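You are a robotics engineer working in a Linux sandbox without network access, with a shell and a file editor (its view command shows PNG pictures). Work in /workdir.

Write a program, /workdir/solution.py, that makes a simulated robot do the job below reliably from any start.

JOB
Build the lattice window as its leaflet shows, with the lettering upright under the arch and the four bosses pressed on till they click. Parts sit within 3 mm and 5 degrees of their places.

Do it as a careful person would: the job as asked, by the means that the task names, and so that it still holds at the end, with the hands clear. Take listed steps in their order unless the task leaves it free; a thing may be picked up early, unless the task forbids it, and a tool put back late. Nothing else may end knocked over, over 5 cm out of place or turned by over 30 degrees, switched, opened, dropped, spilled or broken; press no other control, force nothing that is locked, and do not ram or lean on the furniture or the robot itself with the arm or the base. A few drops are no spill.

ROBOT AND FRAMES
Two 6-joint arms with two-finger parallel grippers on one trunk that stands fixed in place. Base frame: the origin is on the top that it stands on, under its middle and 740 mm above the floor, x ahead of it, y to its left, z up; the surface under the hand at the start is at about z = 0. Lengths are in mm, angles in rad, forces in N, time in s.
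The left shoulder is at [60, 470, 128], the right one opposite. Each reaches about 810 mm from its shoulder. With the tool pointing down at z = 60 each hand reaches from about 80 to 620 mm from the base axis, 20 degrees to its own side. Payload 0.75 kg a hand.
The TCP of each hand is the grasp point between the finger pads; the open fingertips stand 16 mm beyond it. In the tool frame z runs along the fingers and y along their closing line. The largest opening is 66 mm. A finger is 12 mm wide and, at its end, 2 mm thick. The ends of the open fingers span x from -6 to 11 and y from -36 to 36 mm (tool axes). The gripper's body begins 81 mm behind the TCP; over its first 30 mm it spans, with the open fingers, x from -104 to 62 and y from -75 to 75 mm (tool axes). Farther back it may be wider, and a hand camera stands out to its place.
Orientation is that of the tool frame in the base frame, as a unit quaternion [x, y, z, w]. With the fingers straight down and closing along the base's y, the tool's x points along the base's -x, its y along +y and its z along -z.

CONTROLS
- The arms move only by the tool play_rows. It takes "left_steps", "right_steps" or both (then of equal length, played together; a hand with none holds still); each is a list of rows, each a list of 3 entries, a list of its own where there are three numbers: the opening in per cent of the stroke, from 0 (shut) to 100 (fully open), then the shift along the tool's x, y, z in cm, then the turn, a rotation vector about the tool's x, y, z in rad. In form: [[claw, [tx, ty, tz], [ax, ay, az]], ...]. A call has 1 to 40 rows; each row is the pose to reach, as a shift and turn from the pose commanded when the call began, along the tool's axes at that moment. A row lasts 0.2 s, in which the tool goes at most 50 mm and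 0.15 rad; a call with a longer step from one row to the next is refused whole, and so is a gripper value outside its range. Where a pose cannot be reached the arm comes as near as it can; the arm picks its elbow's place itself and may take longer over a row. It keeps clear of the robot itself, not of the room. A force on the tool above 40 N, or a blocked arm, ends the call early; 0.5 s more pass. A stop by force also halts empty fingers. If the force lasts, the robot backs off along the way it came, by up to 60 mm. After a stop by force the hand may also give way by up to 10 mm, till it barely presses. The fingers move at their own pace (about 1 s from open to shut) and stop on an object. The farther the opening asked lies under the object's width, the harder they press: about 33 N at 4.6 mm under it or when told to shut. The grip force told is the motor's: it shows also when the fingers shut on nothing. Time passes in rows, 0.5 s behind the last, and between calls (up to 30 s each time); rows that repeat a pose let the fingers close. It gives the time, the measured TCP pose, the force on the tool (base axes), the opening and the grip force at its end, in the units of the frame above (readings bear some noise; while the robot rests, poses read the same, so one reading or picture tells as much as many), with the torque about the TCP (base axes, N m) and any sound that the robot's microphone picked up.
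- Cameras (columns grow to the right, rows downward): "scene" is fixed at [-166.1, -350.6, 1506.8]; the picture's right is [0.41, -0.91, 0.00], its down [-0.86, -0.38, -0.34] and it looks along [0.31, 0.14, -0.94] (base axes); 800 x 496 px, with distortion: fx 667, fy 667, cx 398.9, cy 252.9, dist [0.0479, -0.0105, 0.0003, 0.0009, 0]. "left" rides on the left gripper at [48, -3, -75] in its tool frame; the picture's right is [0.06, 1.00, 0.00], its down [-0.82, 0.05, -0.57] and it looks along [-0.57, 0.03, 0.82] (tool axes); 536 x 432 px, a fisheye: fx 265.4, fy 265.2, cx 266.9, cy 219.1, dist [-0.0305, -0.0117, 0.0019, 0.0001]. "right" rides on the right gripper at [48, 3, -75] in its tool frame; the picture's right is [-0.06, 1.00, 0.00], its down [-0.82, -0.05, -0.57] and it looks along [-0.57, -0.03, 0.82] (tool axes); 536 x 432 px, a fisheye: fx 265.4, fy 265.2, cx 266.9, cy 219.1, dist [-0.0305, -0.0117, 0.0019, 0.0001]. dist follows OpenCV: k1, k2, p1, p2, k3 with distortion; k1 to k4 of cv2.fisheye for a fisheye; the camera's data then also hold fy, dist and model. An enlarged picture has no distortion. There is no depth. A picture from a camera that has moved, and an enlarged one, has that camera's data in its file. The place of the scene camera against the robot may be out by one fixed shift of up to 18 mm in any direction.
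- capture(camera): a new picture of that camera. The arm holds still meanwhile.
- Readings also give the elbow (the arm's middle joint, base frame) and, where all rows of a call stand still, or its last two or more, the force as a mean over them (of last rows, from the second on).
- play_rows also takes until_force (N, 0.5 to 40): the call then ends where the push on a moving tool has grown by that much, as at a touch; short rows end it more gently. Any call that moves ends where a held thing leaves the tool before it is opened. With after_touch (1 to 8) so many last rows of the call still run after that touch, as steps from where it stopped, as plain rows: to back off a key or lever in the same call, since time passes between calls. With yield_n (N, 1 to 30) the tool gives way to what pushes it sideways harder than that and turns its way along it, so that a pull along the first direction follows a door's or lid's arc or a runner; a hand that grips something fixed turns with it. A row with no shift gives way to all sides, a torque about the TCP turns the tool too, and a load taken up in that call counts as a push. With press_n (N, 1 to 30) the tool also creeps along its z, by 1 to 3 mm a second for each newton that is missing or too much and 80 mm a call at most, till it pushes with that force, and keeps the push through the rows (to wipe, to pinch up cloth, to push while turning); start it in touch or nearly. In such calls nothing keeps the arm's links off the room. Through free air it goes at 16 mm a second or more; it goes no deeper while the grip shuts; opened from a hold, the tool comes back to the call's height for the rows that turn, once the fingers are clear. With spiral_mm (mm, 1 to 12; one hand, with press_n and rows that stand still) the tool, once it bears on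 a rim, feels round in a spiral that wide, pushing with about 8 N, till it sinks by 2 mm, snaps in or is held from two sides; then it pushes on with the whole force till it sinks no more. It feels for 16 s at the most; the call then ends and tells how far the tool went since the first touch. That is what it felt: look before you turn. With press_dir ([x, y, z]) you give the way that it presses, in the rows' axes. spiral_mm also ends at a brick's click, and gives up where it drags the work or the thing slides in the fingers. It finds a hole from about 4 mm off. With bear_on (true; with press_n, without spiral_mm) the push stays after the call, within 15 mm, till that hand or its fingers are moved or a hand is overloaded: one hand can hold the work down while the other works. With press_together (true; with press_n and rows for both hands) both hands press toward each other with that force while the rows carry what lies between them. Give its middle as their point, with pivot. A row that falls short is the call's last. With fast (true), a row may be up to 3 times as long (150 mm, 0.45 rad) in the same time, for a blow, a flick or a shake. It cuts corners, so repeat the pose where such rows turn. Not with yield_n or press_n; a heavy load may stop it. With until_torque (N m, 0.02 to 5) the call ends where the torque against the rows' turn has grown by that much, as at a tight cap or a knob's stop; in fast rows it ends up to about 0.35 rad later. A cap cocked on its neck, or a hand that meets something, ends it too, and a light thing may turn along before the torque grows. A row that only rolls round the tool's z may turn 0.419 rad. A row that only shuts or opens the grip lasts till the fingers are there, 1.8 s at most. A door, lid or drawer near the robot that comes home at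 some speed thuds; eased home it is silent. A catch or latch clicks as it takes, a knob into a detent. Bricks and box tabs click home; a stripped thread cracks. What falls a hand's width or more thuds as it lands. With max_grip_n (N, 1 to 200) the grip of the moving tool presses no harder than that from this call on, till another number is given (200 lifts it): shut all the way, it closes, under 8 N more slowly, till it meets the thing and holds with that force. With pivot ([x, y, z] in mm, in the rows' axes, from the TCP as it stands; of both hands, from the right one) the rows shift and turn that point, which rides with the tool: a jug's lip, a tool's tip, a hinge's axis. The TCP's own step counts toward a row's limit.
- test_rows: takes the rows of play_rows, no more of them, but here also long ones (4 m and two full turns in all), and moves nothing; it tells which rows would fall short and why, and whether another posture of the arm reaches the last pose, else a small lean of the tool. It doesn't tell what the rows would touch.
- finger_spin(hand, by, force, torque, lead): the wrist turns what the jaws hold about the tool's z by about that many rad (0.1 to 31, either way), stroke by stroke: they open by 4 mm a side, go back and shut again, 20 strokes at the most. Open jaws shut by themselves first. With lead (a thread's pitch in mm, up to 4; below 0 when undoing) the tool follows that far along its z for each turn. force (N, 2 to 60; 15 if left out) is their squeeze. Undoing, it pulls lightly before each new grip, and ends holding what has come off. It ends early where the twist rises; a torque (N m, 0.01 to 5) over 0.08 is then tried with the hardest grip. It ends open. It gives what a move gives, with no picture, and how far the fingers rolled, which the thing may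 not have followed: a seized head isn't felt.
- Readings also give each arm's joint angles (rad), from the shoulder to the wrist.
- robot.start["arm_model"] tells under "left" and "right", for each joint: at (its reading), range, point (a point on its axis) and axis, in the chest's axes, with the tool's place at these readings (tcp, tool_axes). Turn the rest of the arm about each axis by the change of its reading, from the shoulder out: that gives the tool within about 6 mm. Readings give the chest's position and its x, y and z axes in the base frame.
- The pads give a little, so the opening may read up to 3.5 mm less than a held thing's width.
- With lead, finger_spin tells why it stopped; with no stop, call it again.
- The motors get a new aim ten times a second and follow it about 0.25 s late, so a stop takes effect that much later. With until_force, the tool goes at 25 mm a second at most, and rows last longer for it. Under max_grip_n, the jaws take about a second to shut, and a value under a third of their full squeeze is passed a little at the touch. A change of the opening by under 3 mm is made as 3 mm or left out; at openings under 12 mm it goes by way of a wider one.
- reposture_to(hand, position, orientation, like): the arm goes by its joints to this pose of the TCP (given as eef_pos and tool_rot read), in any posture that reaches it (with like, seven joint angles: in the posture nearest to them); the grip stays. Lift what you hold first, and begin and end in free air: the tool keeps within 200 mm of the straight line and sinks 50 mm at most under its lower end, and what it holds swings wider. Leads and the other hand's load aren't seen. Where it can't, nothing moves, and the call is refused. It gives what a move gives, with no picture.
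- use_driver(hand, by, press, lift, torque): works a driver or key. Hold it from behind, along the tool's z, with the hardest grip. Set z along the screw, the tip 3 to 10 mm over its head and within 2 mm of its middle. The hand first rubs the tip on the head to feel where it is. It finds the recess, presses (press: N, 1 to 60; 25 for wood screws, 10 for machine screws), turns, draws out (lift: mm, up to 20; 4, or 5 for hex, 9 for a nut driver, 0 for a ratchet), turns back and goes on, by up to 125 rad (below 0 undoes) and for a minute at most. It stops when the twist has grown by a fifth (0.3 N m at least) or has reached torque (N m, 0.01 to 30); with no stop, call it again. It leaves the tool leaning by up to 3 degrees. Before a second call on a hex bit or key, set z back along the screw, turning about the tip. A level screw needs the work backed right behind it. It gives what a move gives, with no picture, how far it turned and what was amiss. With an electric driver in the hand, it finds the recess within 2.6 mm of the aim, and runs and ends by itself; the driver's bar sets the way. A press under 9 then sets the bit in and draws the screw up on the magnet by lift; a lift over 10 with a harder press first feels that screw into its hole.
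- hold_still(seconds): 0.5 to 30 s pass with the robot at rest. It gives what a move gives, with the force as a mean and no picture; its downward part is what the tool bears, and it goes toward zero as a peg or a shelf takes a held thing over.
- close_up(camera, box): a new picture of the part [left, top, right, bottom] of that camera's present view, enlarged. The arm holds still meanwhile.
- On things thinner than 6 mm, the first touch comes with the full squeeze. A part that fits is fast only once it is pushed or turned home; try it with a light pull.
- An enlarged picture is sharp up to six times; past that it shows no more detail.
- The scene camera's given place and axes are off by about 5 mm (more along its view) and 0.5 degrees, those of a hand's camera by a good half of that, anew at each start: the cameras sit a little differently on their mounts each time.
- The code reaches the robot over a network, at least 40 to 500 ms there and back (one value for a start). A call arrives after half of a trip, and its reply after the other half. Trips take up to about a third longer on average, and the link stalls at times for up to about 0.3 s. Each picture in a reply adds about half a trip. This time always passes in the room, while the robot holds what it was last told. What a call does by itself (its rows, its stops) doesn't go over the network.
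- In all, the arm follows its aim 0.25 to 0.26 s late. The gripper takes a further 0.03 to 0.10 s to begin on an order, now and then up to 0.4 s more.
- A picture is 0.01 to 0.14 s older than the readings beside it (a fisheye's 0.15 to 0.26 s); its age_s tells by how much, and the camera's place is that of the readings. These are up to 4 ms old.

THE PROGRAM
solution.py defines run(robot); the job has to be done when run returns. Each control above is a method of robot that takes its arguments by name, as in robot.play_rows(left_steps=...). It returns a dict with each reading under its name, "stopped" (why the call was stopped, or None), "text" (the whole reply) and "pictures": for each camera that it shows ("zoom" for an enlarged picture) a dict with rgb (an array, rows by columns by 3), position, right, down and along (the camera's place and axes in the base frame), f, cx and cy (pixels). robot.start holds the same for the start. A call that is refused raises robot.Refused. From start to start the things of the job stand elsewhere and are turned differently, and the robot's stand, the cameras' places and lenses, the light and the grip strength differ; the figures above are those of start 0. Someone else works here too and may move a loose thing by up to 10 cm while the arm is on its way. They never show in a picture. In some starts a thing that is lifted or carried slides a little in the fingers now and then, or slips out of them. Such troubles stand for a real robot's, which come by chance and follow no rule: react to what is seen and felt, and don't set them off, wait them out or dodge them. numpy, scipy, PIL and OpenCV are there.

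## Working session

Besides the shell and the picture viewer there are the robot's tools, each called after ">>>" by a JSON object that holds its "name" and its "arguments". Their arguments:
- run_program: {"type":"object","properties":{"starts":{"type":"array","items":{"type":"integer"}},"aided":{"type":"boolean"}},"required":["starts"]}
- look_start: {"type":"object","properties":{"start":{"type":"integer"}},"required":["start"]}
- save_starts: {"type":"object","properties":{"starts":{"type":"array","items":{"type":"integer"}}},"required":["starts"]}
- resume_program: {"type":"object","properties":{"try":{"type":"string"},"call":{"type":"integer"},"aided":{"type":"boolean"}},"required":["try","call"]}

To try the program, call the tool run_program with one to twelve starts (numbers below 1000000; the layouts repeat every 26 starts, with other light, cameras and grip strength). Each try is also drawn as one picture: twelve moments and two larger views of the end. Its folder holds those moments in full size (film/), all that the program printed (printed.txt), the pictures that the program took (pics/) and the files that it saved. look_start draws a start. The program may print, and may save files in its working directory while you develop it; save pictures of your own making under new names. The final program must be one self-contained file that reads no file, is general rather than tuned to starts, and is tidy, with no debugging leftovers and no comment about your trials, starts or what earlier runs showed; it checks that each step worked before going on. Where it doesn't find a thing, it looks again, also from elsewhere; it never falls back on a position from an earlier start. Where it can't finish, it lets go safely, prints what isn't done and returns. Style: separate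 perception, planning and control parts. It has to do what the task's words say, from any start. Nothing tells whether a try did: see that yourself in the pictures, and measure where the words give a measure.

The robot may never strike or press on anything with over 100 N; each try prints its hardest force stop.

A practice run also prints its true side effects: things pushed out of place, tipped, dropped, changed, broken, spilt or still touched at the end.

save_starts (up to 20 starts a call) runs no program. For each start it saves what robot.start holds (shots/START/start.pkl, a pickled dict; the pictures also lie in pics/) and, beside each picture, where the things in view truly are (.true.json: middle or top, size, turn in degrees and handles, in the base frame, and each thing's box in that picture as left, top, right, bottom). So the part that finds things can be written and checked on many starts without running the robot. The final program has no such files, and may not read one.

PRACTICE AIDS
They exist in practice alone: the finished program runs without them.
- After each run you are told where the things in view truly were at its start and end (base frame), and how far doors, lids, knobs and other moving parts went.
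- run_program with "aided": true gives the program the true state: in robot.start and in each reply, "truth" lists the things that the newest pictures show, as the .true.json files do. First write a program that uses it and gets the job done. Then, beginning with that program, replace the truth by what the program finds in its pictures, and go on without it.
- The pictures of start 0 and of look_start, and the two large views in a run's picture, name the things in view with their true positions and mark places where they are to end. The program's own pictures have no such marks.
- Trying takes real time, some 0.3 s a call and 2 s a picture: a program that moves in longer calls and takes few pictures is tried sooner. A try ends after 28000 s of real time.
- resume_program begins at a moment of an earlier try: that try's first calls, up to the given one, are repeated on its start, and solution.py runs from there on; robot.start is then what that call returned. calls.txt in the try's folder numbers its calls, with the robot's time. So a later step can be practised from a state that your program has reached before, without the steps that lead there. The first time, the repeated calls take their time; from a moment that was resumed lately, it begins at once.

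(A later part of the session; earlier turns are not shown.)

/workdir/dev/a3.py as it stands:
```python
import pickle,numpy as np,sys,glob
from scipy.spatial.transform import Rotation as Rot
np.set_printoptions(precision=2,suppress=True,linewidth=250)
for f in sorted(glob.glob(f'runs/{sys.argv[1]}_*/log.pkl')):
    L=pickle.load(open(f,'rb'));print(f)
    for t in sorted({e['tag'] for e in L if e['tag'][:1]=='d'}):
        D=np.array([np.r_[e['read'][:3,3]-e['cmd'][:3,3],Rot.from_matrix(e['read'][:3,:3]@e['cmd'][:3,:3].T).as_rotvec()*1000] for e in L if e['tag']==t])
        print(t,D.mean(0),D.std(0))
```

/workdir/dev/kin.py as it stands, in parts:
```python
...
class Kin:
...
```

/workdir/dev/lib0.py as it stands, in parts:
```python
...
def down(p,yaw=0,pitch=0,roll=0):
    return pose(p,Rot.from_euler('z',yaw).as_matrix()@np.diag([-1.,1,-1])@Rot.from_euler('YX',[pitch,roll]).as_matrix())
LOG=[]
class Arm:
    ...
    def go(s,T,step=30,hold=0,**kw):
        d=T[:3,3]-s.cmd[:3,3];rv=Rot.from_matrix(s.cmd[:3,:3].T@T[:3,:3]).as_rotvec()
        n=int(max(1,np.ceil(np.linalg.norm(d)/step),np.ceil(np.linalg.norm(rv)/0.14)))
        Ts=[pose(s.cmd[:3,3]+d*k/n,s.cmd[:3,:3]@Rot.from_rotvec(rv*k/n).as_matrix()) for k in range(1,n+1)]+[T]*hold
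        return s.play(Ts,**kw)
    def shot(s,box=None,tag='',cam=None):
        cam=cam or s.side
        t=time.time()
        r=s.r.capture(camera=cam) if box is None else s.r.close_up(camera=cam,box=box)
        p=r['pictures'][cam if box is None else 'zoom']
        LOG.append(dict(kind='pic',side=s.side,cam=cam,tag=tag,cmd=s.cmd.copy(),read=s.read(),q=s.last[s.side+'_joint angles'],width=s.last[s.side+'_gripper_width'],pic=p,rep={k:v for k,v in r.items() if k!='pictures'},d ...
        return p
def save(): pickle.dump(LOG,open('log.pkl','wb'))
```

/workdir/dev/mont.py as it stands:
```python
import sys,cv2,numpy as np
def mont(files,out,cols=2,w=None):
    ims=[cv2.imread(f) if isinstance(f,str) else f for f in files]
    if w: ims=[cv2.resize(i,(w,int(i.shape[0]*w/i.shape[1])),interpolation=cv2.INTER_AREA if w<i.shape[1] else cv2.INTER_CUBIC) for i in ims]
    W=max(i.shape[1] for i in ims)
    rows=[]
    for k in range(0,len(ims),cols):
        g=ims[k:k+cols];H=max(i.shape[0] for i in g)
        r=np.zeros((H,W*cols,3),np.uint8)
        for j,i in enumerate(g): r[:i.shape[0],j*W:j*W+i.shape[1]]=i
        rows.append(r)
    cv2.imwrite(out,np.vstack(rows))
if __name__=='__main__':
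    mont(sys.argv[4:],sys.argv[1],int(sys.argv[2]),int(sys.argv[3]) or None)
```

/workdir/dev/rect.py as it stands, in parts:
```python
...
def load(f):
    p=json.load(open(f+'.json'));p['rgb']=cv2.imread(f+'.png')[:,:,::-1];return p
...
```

```bash
cd /workdir && python3 dev/a3.py 007
```

```text
runs/007_start1/log.pkl
dap1 [  0.71  -1.02  -7.47 -16.42   0.89   0.47] [0.75 0.66 2.52 5.12 3.56 2.21]
dap2 [  0.88  -0.89  -8.01 -17.86   0.66   0.42] [0.39 0.57 1.42 2.33 1.2  2.54]
dap3 [  0.41  -1.36  -8.52 -20.28   2.86   0.06] [0.51 0.76 2.88 4.26 2.91 1.94]
dap4 [  1.23  -0.57  -7.11 -15.    -2.16   1.34] [0.29 0.49 1.51 2.48 1.89 1.91]
dbp1 [  0.41  -1.57  -7.26 -18.58   1.97  -0.43] [0.71 0.53 2.26 2.97 2.58 2.37]
dbp2 [  0.34  -1.57  -8.32 -19.43   2.57   0.55] [0.66 0.66 1.73 2.43 2.21 1.88]
dbp3 [  0.37  -1.07  -6.82 -17.28   0.17   0.58] [0.5  0.47 3.39 4.98 3.92 1.48]
dbp4 [  0.32  -1.73  -7.52 -18.71   1.7    0.8 ] [0.53 0.48 1.77 3.75 1.66 1.65]
dcp1 [  0.26  -1.52  -6.77 -16.29  -0.14   0.93] [0.69 0.3  2.67 3.85 2.3  2.31]
dcp2 [ -0.03  -1.39  -8.79 -19.14   2.71   0.87] [0.25 0.33 1.16 1.46 1.47 1.83]
dcp3 [ -0.25  -1.35  -7.83 -20.14   2.74   0.22] [0.56 0.52 2.87 3.88 3.44 1.4 ]
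dcp4 [  0.47  -1.86  -7.05 -18.    -0.16   0.77] [0.59 0.44 1.34 3.21 2.18 2.24]
runs/007_start4/log.pkl
dap1 [  0.68  -0.83  -7.27 -16.14  -0.12   0.18] [0.89 0.97 2.2  4.03 3.42 2.46]
dap2 [  1.01  -1.09  -6.92 -15.85  -0.77  -0.15] [0.42 0.51 1.4  2.56 1.78 1.81]
dap3 [  0.14  -1.64  -7.26 -20.43   2.01   0.49] [0.6  0.41 2.   3.04 1.99 2.06]
dap4 [  1.51  -0.65  -5.63 -12.99  -3.15   1.91] [0.35 0.41 1.69 3.44 2.12 1.61]
dbp1 [  0.36  -1.39  -7.68 -18.72   0.97  -0.43] [0.79 0.86 1.74 3.08 2.09 2.12]
dbp2 [  0.07  -1.01  -7.31 -16.28   2.    -0.02] [0.43 0.72 1.18 3.61 2.15 2.12]
dbp3 [ -0.25  -1.    -6.43 -17.     0.45   0.29] [0.51 0.51 2.69 3.91 2.04 2.03]
dbp4 [  0.09  -1.49  -6.23 -15.72  -0.72   0.94] [0.78 0.6  1.12 3.19 2.88 2.71]
dcp1 [ -0.06  -1.05  -6.41 -14.72  -1.71   0.51] [0.87 0.87 2.59 3.59 2.99 1.73]
dcp2 [  0.13  -1.18  -6.67 -15.57  -0.     0.58] [0.54 0.59 1.38 3.48 2.94 2.  ]
dcp3 [ -0.26  -1.19  -6.37 -17.57   0.88   0.36] [0.66 0.51 2.59 4.01 3.37 1.14]
dcp4 [ -0.14  -1.27  -6.38 -15.86   0.27   0.49] [0.5  0.44 0.87 2.06 1.96 2.09]
```

```bash
cd /workdir
cat > dev/e4.py <<'E'
def run(robot):
    tr=robot.start['truth'];LOG.append(dict(kind='truth',tag='',truth=tr))
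    c=np.array([t['centre'] for t in tr if t['name']=='window frame'][0])*[1,1,0]
    A={s:Arm(robot,s) for s in ('left','right')}
    for s in A: A[s].cmd=Kin(robot.start,s).T0.copy()
    home={'left':down([300,430,230]),'right':down([300,-430,230])}
    for s in A: A[s].go(home[s])
    rng=np.random.default_rng(0)
    for s,a in A.items():
        sg=1 if s=='left' else -1
        if s=='right':
          for cl in (100,70,40,18,0,100):
            a.go(home[s],claw=cl,hold=6);a.shot(tag='finger');a.shot([134,108,402,324],tag='finger')
        a.go(down(c+[-30,0,200]),hold=2);a.shot(tag='cal')
        for k in range(22):
            yaw=-sg*rng.uniform(-.5,2.0) if k<18 else sg*1.57
            p=c+[rng.uniform(-90,50),rng.uniform(-60,140)*sg,rng.uniform(95,190)]
            a.go(down(p,yaw,rng.uniform(-.1,.4) if k%3==0 else 0,rng.uniform(-.2,.2) if k%4==0 else 0),hold=2);a.shot(tag='cal')
            if k%2==0:a.shot([120,0,416,240],tag='geo')
        base=down(c+[0,0,90],-sg*1.)
        a.go(base)
        for k in range(10):
            T=base.copy();T[:3,3]+=rng.uniform(-8,8,3);a.go(T,hold=1);a.shot(tag='small')
        a.go(down(c+[-30,0,200]));a.go(home[s])
        seen=set()
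        for t in tr:
            if t['name'] in seen or t['name']=='window frame' or (t['name'] in('long lattice bar','window sill','arched lintel'))!=(s=='left') or t['centre'][0]>470:continue
            seen.add(t['name']);y=np.radians(t['yaw']);p=np.array(t['centre'])
            az=np.arctan2(p[1]-sg*470,p[0]-60);y=az+(y-az+np.pi/2)%np.pi-np.pi/2
            a.go(down(p+[0,0,130],y),hold=2);a.shot(tag=t['name'])
            a.go(down(p+[0,0,70],y),hold=2);a.shot(tag=t['name']);a.shot([150,0,386,236],tag=t['name'])
            y2=az+(y+np.pi/2-az+np.pi/2)%np.pi-np.pi/2
            a.go(down(p+[-30*np.cos(y2),-30*np.sin(y2),85],y2),hold=2);a.shot(tag=t['name']);a.shot([167,40,367,240],tag=t['name'])
            a.go(down(p+[0,0,130],y2))
        a.go(home[s])
    save()
E
cat dev/lib0.py dev/kin.py dev/e4.py > solution.py
```

```text
(no output)
```

>>> {"name": "run_program", "arguments": {"starts": [0,4,7], "aided": true}}

```text
start 0: the program ran to its end; ended at 254 s after 236 calls; force stops 0; side effects: none; picture: runs/008_start0/film.png
truly, at the start (base frame, mm): long lattice bar middle [141.0, 124.0, 8.0], turned 99.0 degrees; long lattice bar middle [235.0, 265.0, 8.0], turned -63.0 degrees; long lattice bar middle [315.0, 143.0, 8.0], turned 90.0 degrees; flowered lattice bar middle [265.0, -320.0, 8.0], turned 12.0 degrees; flowered lattice bar middle [123.0, -134.0, 8.0], turned 155.0 degrees; flowered lattice bar middle [480.0, -147.0, 8.0], turned -107.0 degrees; flowered lattice bar middle [270.0, -408.0, 8.0], turned -2.0 degrees; window jamb middle [294.0, -473.0, 8.0], turned -6.0 degrees; window jamb middle [198.0, -631.0, 8.0], turned -63.0 degrees; window sill middle [383.0, 245.0, 8.0], turned 92.0 degrees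; arched lintel middle [448.0, 253.0, 8.0], turned -88.0 degrees; corner boss middle [552.0, -470.0, 8.0], turned 141.0 degrees; corner boss middle [349.0, -619.0, 8.0], turned -49.0 degrees; corner boss middle [390.0, -332.0, 8.0], turned -71.0 degrees; corner boss middle [456.0, -566.0, 8.0], turned -36.0 degrees; window frame middle [320.0, -100.0, 24.0], turned -90.0 degrees
truly, at the end (base frame, mm): long lattice bar middle [141.0, 124.0, 8.0], turned 99.0 degrees; long lattice bar middle [235.0, 265.0, 8.0], turned -63.0 degrees; long lattice bar middle [315.0, 143.0, 8.0], turned 90.0 degrees; flowered lattice bar middle [265.0, -320.0, 8.0], turned 12.0 degrees; flowered lattice bar middle [123.0, -134.0, 8.0], turned 155.0 degrees; flowered lattice bar middle [480.0, -147.0, 8.0], turned -107.0 degrees; flowered lattice bar middle [270.0, -408.0, 8.0], turned -2.0 degrees; window jamb middle [294.0, -473.0, 8.0], turned -6.0 degrees; window jamb middle [198.0, -631.0, 8.0], turned -63.0 degrees; window sill middle [383.0, 245.0, 8.0], turned 92.0 degrees; arched lintel middle [448.0, 253.0, 8.0], turned -88.0 degrees; corner boss middle [552.0, -470.0, 8.0], turned 141.0 degrees; corner boss middle [349.0, -619.0, 8.0], turned -49.0 degrees; corner boss middle [390.0, -332.0, 8.0], turned -71.0 degrees; corner boss middle [456.0, -566.0, 8.0], turned -36.0 degrees; window frame middle [320.0, -100.0, 24.0], turned -90.0 degrees

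start 4: the program ran to its end; ended at 271 s after 236 calls; force stops 0; side effects: none; picture: runs/008_start4/film.png
truly, at the start (base frame, mm): long lattice bar middle [130.0, 274.0, 8.0], turned -102.0 degrees; long lattice bar middle [278.0, 266.0, 8.0], turned 92.0 degrees; long lattice bar middle [213.0, 239.0, 8.0], turned -89.0 degrees; flowered lattice bar middle [305.0, -190.0, 8.0], turned 0.0 degrees; flowered lattice bar middle [263.0, -241.0, 8.0], turned 9.0 degrees; flowered lattice bar middle [357.0, -298.0, 8.0], turned 1.0 degrees; flowered lattice bar middle [183.0, -339.0, 8.0], turned -7.0 degrees; window jamb middle [437.0, -415.0, 8.0], turned -23.0 degrees; window jamb middle [300.0, -550.0, 8.0], turned 163.0 degrees; window sill middle [365.0, 329.0, 8.0], turned -90.0 degrees; arched lintel middle [453.0, 293.0, 8.0], turned -93.0 degrees; corner boss middle [357.0, -156.0, 8.0], turned -5.0 degrees; corner boss middle [649.0, -302.0, 8.0], turned 158.0 degrees; corner boss middle [427.0, -166.0, 8.0], turned 88.0 degrees; corner boss middle [187.0, -121.0, 8.0], turned 111.0 degrees; window frame middle [320.0, 0.0, 24.0], turned -90.0 degrees
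truly, at the end (base frame, mm): long lattice bar middle [130.0, 274.0, 8.0], turned -102.0 degrees; long lattice bar middle [278.0, 266.0, 8.0], turned 92.0 degrees; long lattice bar middle [213.0, 239.0, 8.0], turned -89.0 degrees; flowered lattice bar middle [305.0, -190.0, 8.0], turned 0.0 degrees; flowered lattice bar middle [263.0, -241.0, 8.0], turned 9.0 degrees; flowered lattice bar middle [357.0, -298.0, 8.0], turned 1.0 degrees; flowered lattice bar middle [183.0, -339.0, 8.0], turned -7.0 degrees; window jamb middle [436.0, -417.0, 8.0], turned -23.0 degrees; window jamb middle [300.0, -550.0, 8.0], turned 163.0 degrees; window sill middle [365.0, 329.0, 8.0], turned -90.0 degrees; arched lintel middle [453.0, 293.0, 8.0], turned -93.0 degrees; corner boss middle [357.0, -156.0, 8.0], turned -5.0 degrees; corner boss middle [649.0, -302.0, 8.0], turned 158.0 degrees; corner boss middle [427.0, -166.0, 8.0], turned 88.0 degrees; corner boss middle [187.0, -121.0, 8.0], turned 111.0 degrees

start 7: the program ran to its end; ended at 249 s after 236 calls; force stops 1, the hardest at 58 N; side effects: none; picture: runs/008_start7/film.png
truly, at the start (base frame, mm): long lattice bar middle [133.0, 190.0, 8.0], turned -99.0 degrees; long lattice bar middle [240.0, 400.0, 8.0], turned 98.0 degrees; long lattice bar middle [293.0, 289.0, 8.0], turned -95.0 degrees; flowered lattice bar middle [276.0, -509.0, 8.0], turned -29.0 degrees; flowered lattice bar middle [329.0, -240.0, 8.0], turned 5.0 degrees; flowered lattice bar middle [566.0, -435.0, 8.0], turned 98.0 degrees; flowered lattice bar middle [381.0, -166.0, 8.0], turned 4.0 degrees; window jamb middle [295.0, -405.0, 8.0], turned -10.0 degrees; window jamb middle [302.0, -295.0, 8.0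], turned 7.0 degrees; window sill middle [381.0, 343.0, 8.0], turned -88.0 degrees; arched lintel middle [444.0, 383.0, 8.0], turned -90.0 degrees; corner boss middle [515.0, -236.0, 8.0], turned -73.0 degrees; corner boss middle [452.0, -30.0, 8.0], turned -63.0 degrees; corner boss middle [123.0, -213.0, 8.0], turned 165.0 degrees; corner boss middle [507.0, -285.0, 8.0], turned -70.0 degrees; window frame middle [320.0, 0.0, 24.0], turned -90.0 degrees
truly, at the end (base frame, mm): long lattice bar middle [133.0, 190.0, 8.0], turned -99.0 degrees; long lattice bar middle [240.0, 400.0, 8.0], turned 98.0 degrees; long lattice bar middle [293.0, 289.0, 8.0], turned -95.0 degrees; flowered lattice bar middle [254.0, -544.0, 6.0], turned -10.0 degrees; flowered lattice bar middle [329.0, -240.0, 8.0], turned 5.0 degrees; flowered lattice bar middle [566.0, -435.0, 8.0], turned 98.0 degrees; flowered lattice bar middle [381.0, -166.0, 8.0], turned 4.0 degrees; window jamb middle [295.0, -405.0, 8.0], turned -10.0 degrees; window jamb middle [302.0, -295.0, 8.0], turned 7.0 degrees; window sill middle [381.0, 343.0, 8.0], turned -88.0 degrees; arched lintel middle [444.0, 383.0, 8.0], turned -90.0 degrees; corner boss middle [515.0, -236.0, 8.0], turned -73.0 degrees; corner boss middle [452.0, -30.0, 8.0], turned -63.0 degrees; corner boss middle [123.0, -213.0, 8.0], turned 165.0 degrees; corner boss middle [507.0, -285.0, 8.0], turned -70.0 degrees; window leaflet middle [618.0, 78.0, 133.0], turned -91.0 degrees
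```

```bash
cd /workdir; python3 - <<'E'
import pickle,numpy as np,sys
sys.path.insert(0,'dev')
from mont import mont
np.set_printoptions(precision=1,suppress=True,linewidth=250)
for s in (0,4,7):
    L=pickle.load(open(f'runs/008_start{s}/log.pkl','rb'))
    M=[e for e in L if e['kind']=='move'];n=0
    for i,e in enumerate(M):
        d=e['read'][:3,3]-e['cmd'][:3,3]
        extra=[k for k in e['rep'] if not k.startswith(('left','right','chest')) and k not in('stopped','text','time','truth')]
        if (np.linalg.norm(d)>22 and n<3) or e['rep']['stopped'] or extra:
            n+=1
            print(s,i,e['side'],e['cmd'][:3,3],d,e['rep'][e['side']+'_joint angles'],e['rep']['stopped'],[(k,e['rep'][k]) for k in extra])
L=pickle.load(open(f'runs/008_start0/log.pkl','rb'))
P=[e for e in L if e['kind']=='pic']
F=[e for e in P if e['tag']=='finger'];print([e['width'] for e in F])
mont([e['pic']['rgb'][:,:,::-1] for e in [F[i] for i in (0,4,6,1,5,9)]],'dev/a.jpg',3)
E
```

```text
0 2 left [ 290. -100.  200.] [ 2.6 85.1 -0.2] [1.127, 0.873, 0.0, 0.271, -0.012, 2.016, 1.121] None []
0 3 left [ 267.8 -151.8   96.6] [ 23.1 133.   86. ] [1.127, 0.874, 0.0, 0.332, 0.005, 1.976, 1.066] None []
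0 4 left [332.1 -51.3 183.8] [-115.7  125.3   83.7] [1.346, 0.305, 0.0, 1.066, -0.342, 1.861, 1.236] None []
4 3 left [267.8 -51.8  96.6] [11.2 27.7 54.6] [1.11, 0.984, 0.0, 0.236, 0.134, 2.044, 0.637] None []
4 4 left [332.1  48.7 183.8] [-63.9  41.4  47.5] [1.152, 0.241, 0.0, 1.253, -0.178, 1.628, 0.653] None []
4 5 left [230.4 111.5  98.2] [-64.6 -13.7  31. ] [1.391, 0.15, 0.0, 1.726, -0.195, 1.295, 0.443] None []
7 3 left [267.8 -51.8  96.6] [10.2 27.  55.1] [1.112, 0.962, 0.0, 0.278, 0.134, 2.019, 0.637] None []
7 4 left [332.1  48.7 183.8] [-63.9  39.9  44.9] [1.152, 0.244, 0.0, 1.257, -0.175, 1.623, 0.653] None []
7 5 left [230.4 111.5  98.2] [-65.4 -15.1  28.9] [1.395, 0.157, 0.0, 1.726, -0.199, 1.29, 0.449] None []
7 94 right [ 276. -509.   78.] [ 23.5 -19.3 -56.1] [-0.386, -0.112, 0.0, 2.478, 0.267, 0.75, -0.119] stopped in row 4 (right hand): the force on the tool passed its limit at 58 N (the readings are from after the stop); the commanded pose is now the measured one [('stops so far', '1, the hardest at 58 N'), ('stopped in row 4 (right hand)', 'the force on the tool passed its limit at 58 N (the readings are from after the stop); the commanded pose is now the measured one')]
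7 95 right [ 261.5 -535.2   93. ] [ 21.  -18.9 -66.8] [-0.518, -0.126, 0.0, 2.475, 0.26, 0.812, -1.812] None [('stops so far', '1, the hardest at 58 N')]
7 96 right [ 276. -509.  138.] [ 14.  -26.9 -64.8] [-0.435, -0.255, 0.0, 2.402, 0.222, 0.99, -1.667] None [('stops so far', '1, the hardest at 58 N')]
7 97 right [ 295. -405.  138.] [  6.3 -29.9 -47.1] [0.026, -0.321, 0.0, 2.391, 0.175, 0.993, 0.063] None [('stops so far', '1, the hardest at 58 N')]
7 98 right [ 295. -405.   78.] [ 19.7 -21.1 -35. ] [0.065, -0.185, 0.0, 2.461, 0.204, 0.747, 0.049] None [('stops so far', '1, the hardest at 58 N')]
7 99 right [ 289.8 -434.5   93. ] [ 17.9 -21.2 -47.2] [-0.068, -0.204, 0.0, 2.466, 0.215, 0.803, -1.658] None [('stops so far', '1, the hardest at 58 N')]
7 100 right [ 295. -405.  138.] [  7.9 -30.7 -47. ] [0.023, -0.321, 0.0, 2.391, 0.173, 0.986, -1.51] None [('stops so far', '1, the hardest at 58 N')]
7 101 right [452. -30. 138.] [-12.2 -27.8  28.6] [0.82, 0.646, 0.0, 0.819, 0.016, 1.506, -1.265] None [('stops so far', '1, the hardest at 58 N')]
7 102 right [452. -30.  78.] [ -3.2 -18.1  32.7] [0.82, 0.698, 0.0, 0.915, 0.016, 1.349, -1.269] None [('stops so far', '1, the hardest at 58 N')]
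7 103 right [425.3 -43.6  93. ] [ -5.1 -23.8   5. ] [0.836, 0.592, 0.0, 1.138, 0.016, 1.276, 0.307] None [('stops so far', '1, the hardest at 58 N')]
7 104 right [452. -30. 138.] [-13.5 -27.8  25.6] [0.822, 0.639, 0.0, 0.843, 0.017, 1.489, 0.298] None [('stops so far', '1, the hardest at 58 N')]
7 105 right [ 300. -430.  230.] [  5.8 -40.8 -44.3] [-0.134, -0.422, 0.0, 2.142, 0.166, 1.347, -0.22] None [('stops so far', '1, the hardest at 58 N')]
[66.0, 66.0, 46.0, 46.0, 26.0, 26.0, 12.1, 12.1, 0.0, 0.0, 65.6, 65.6]
```

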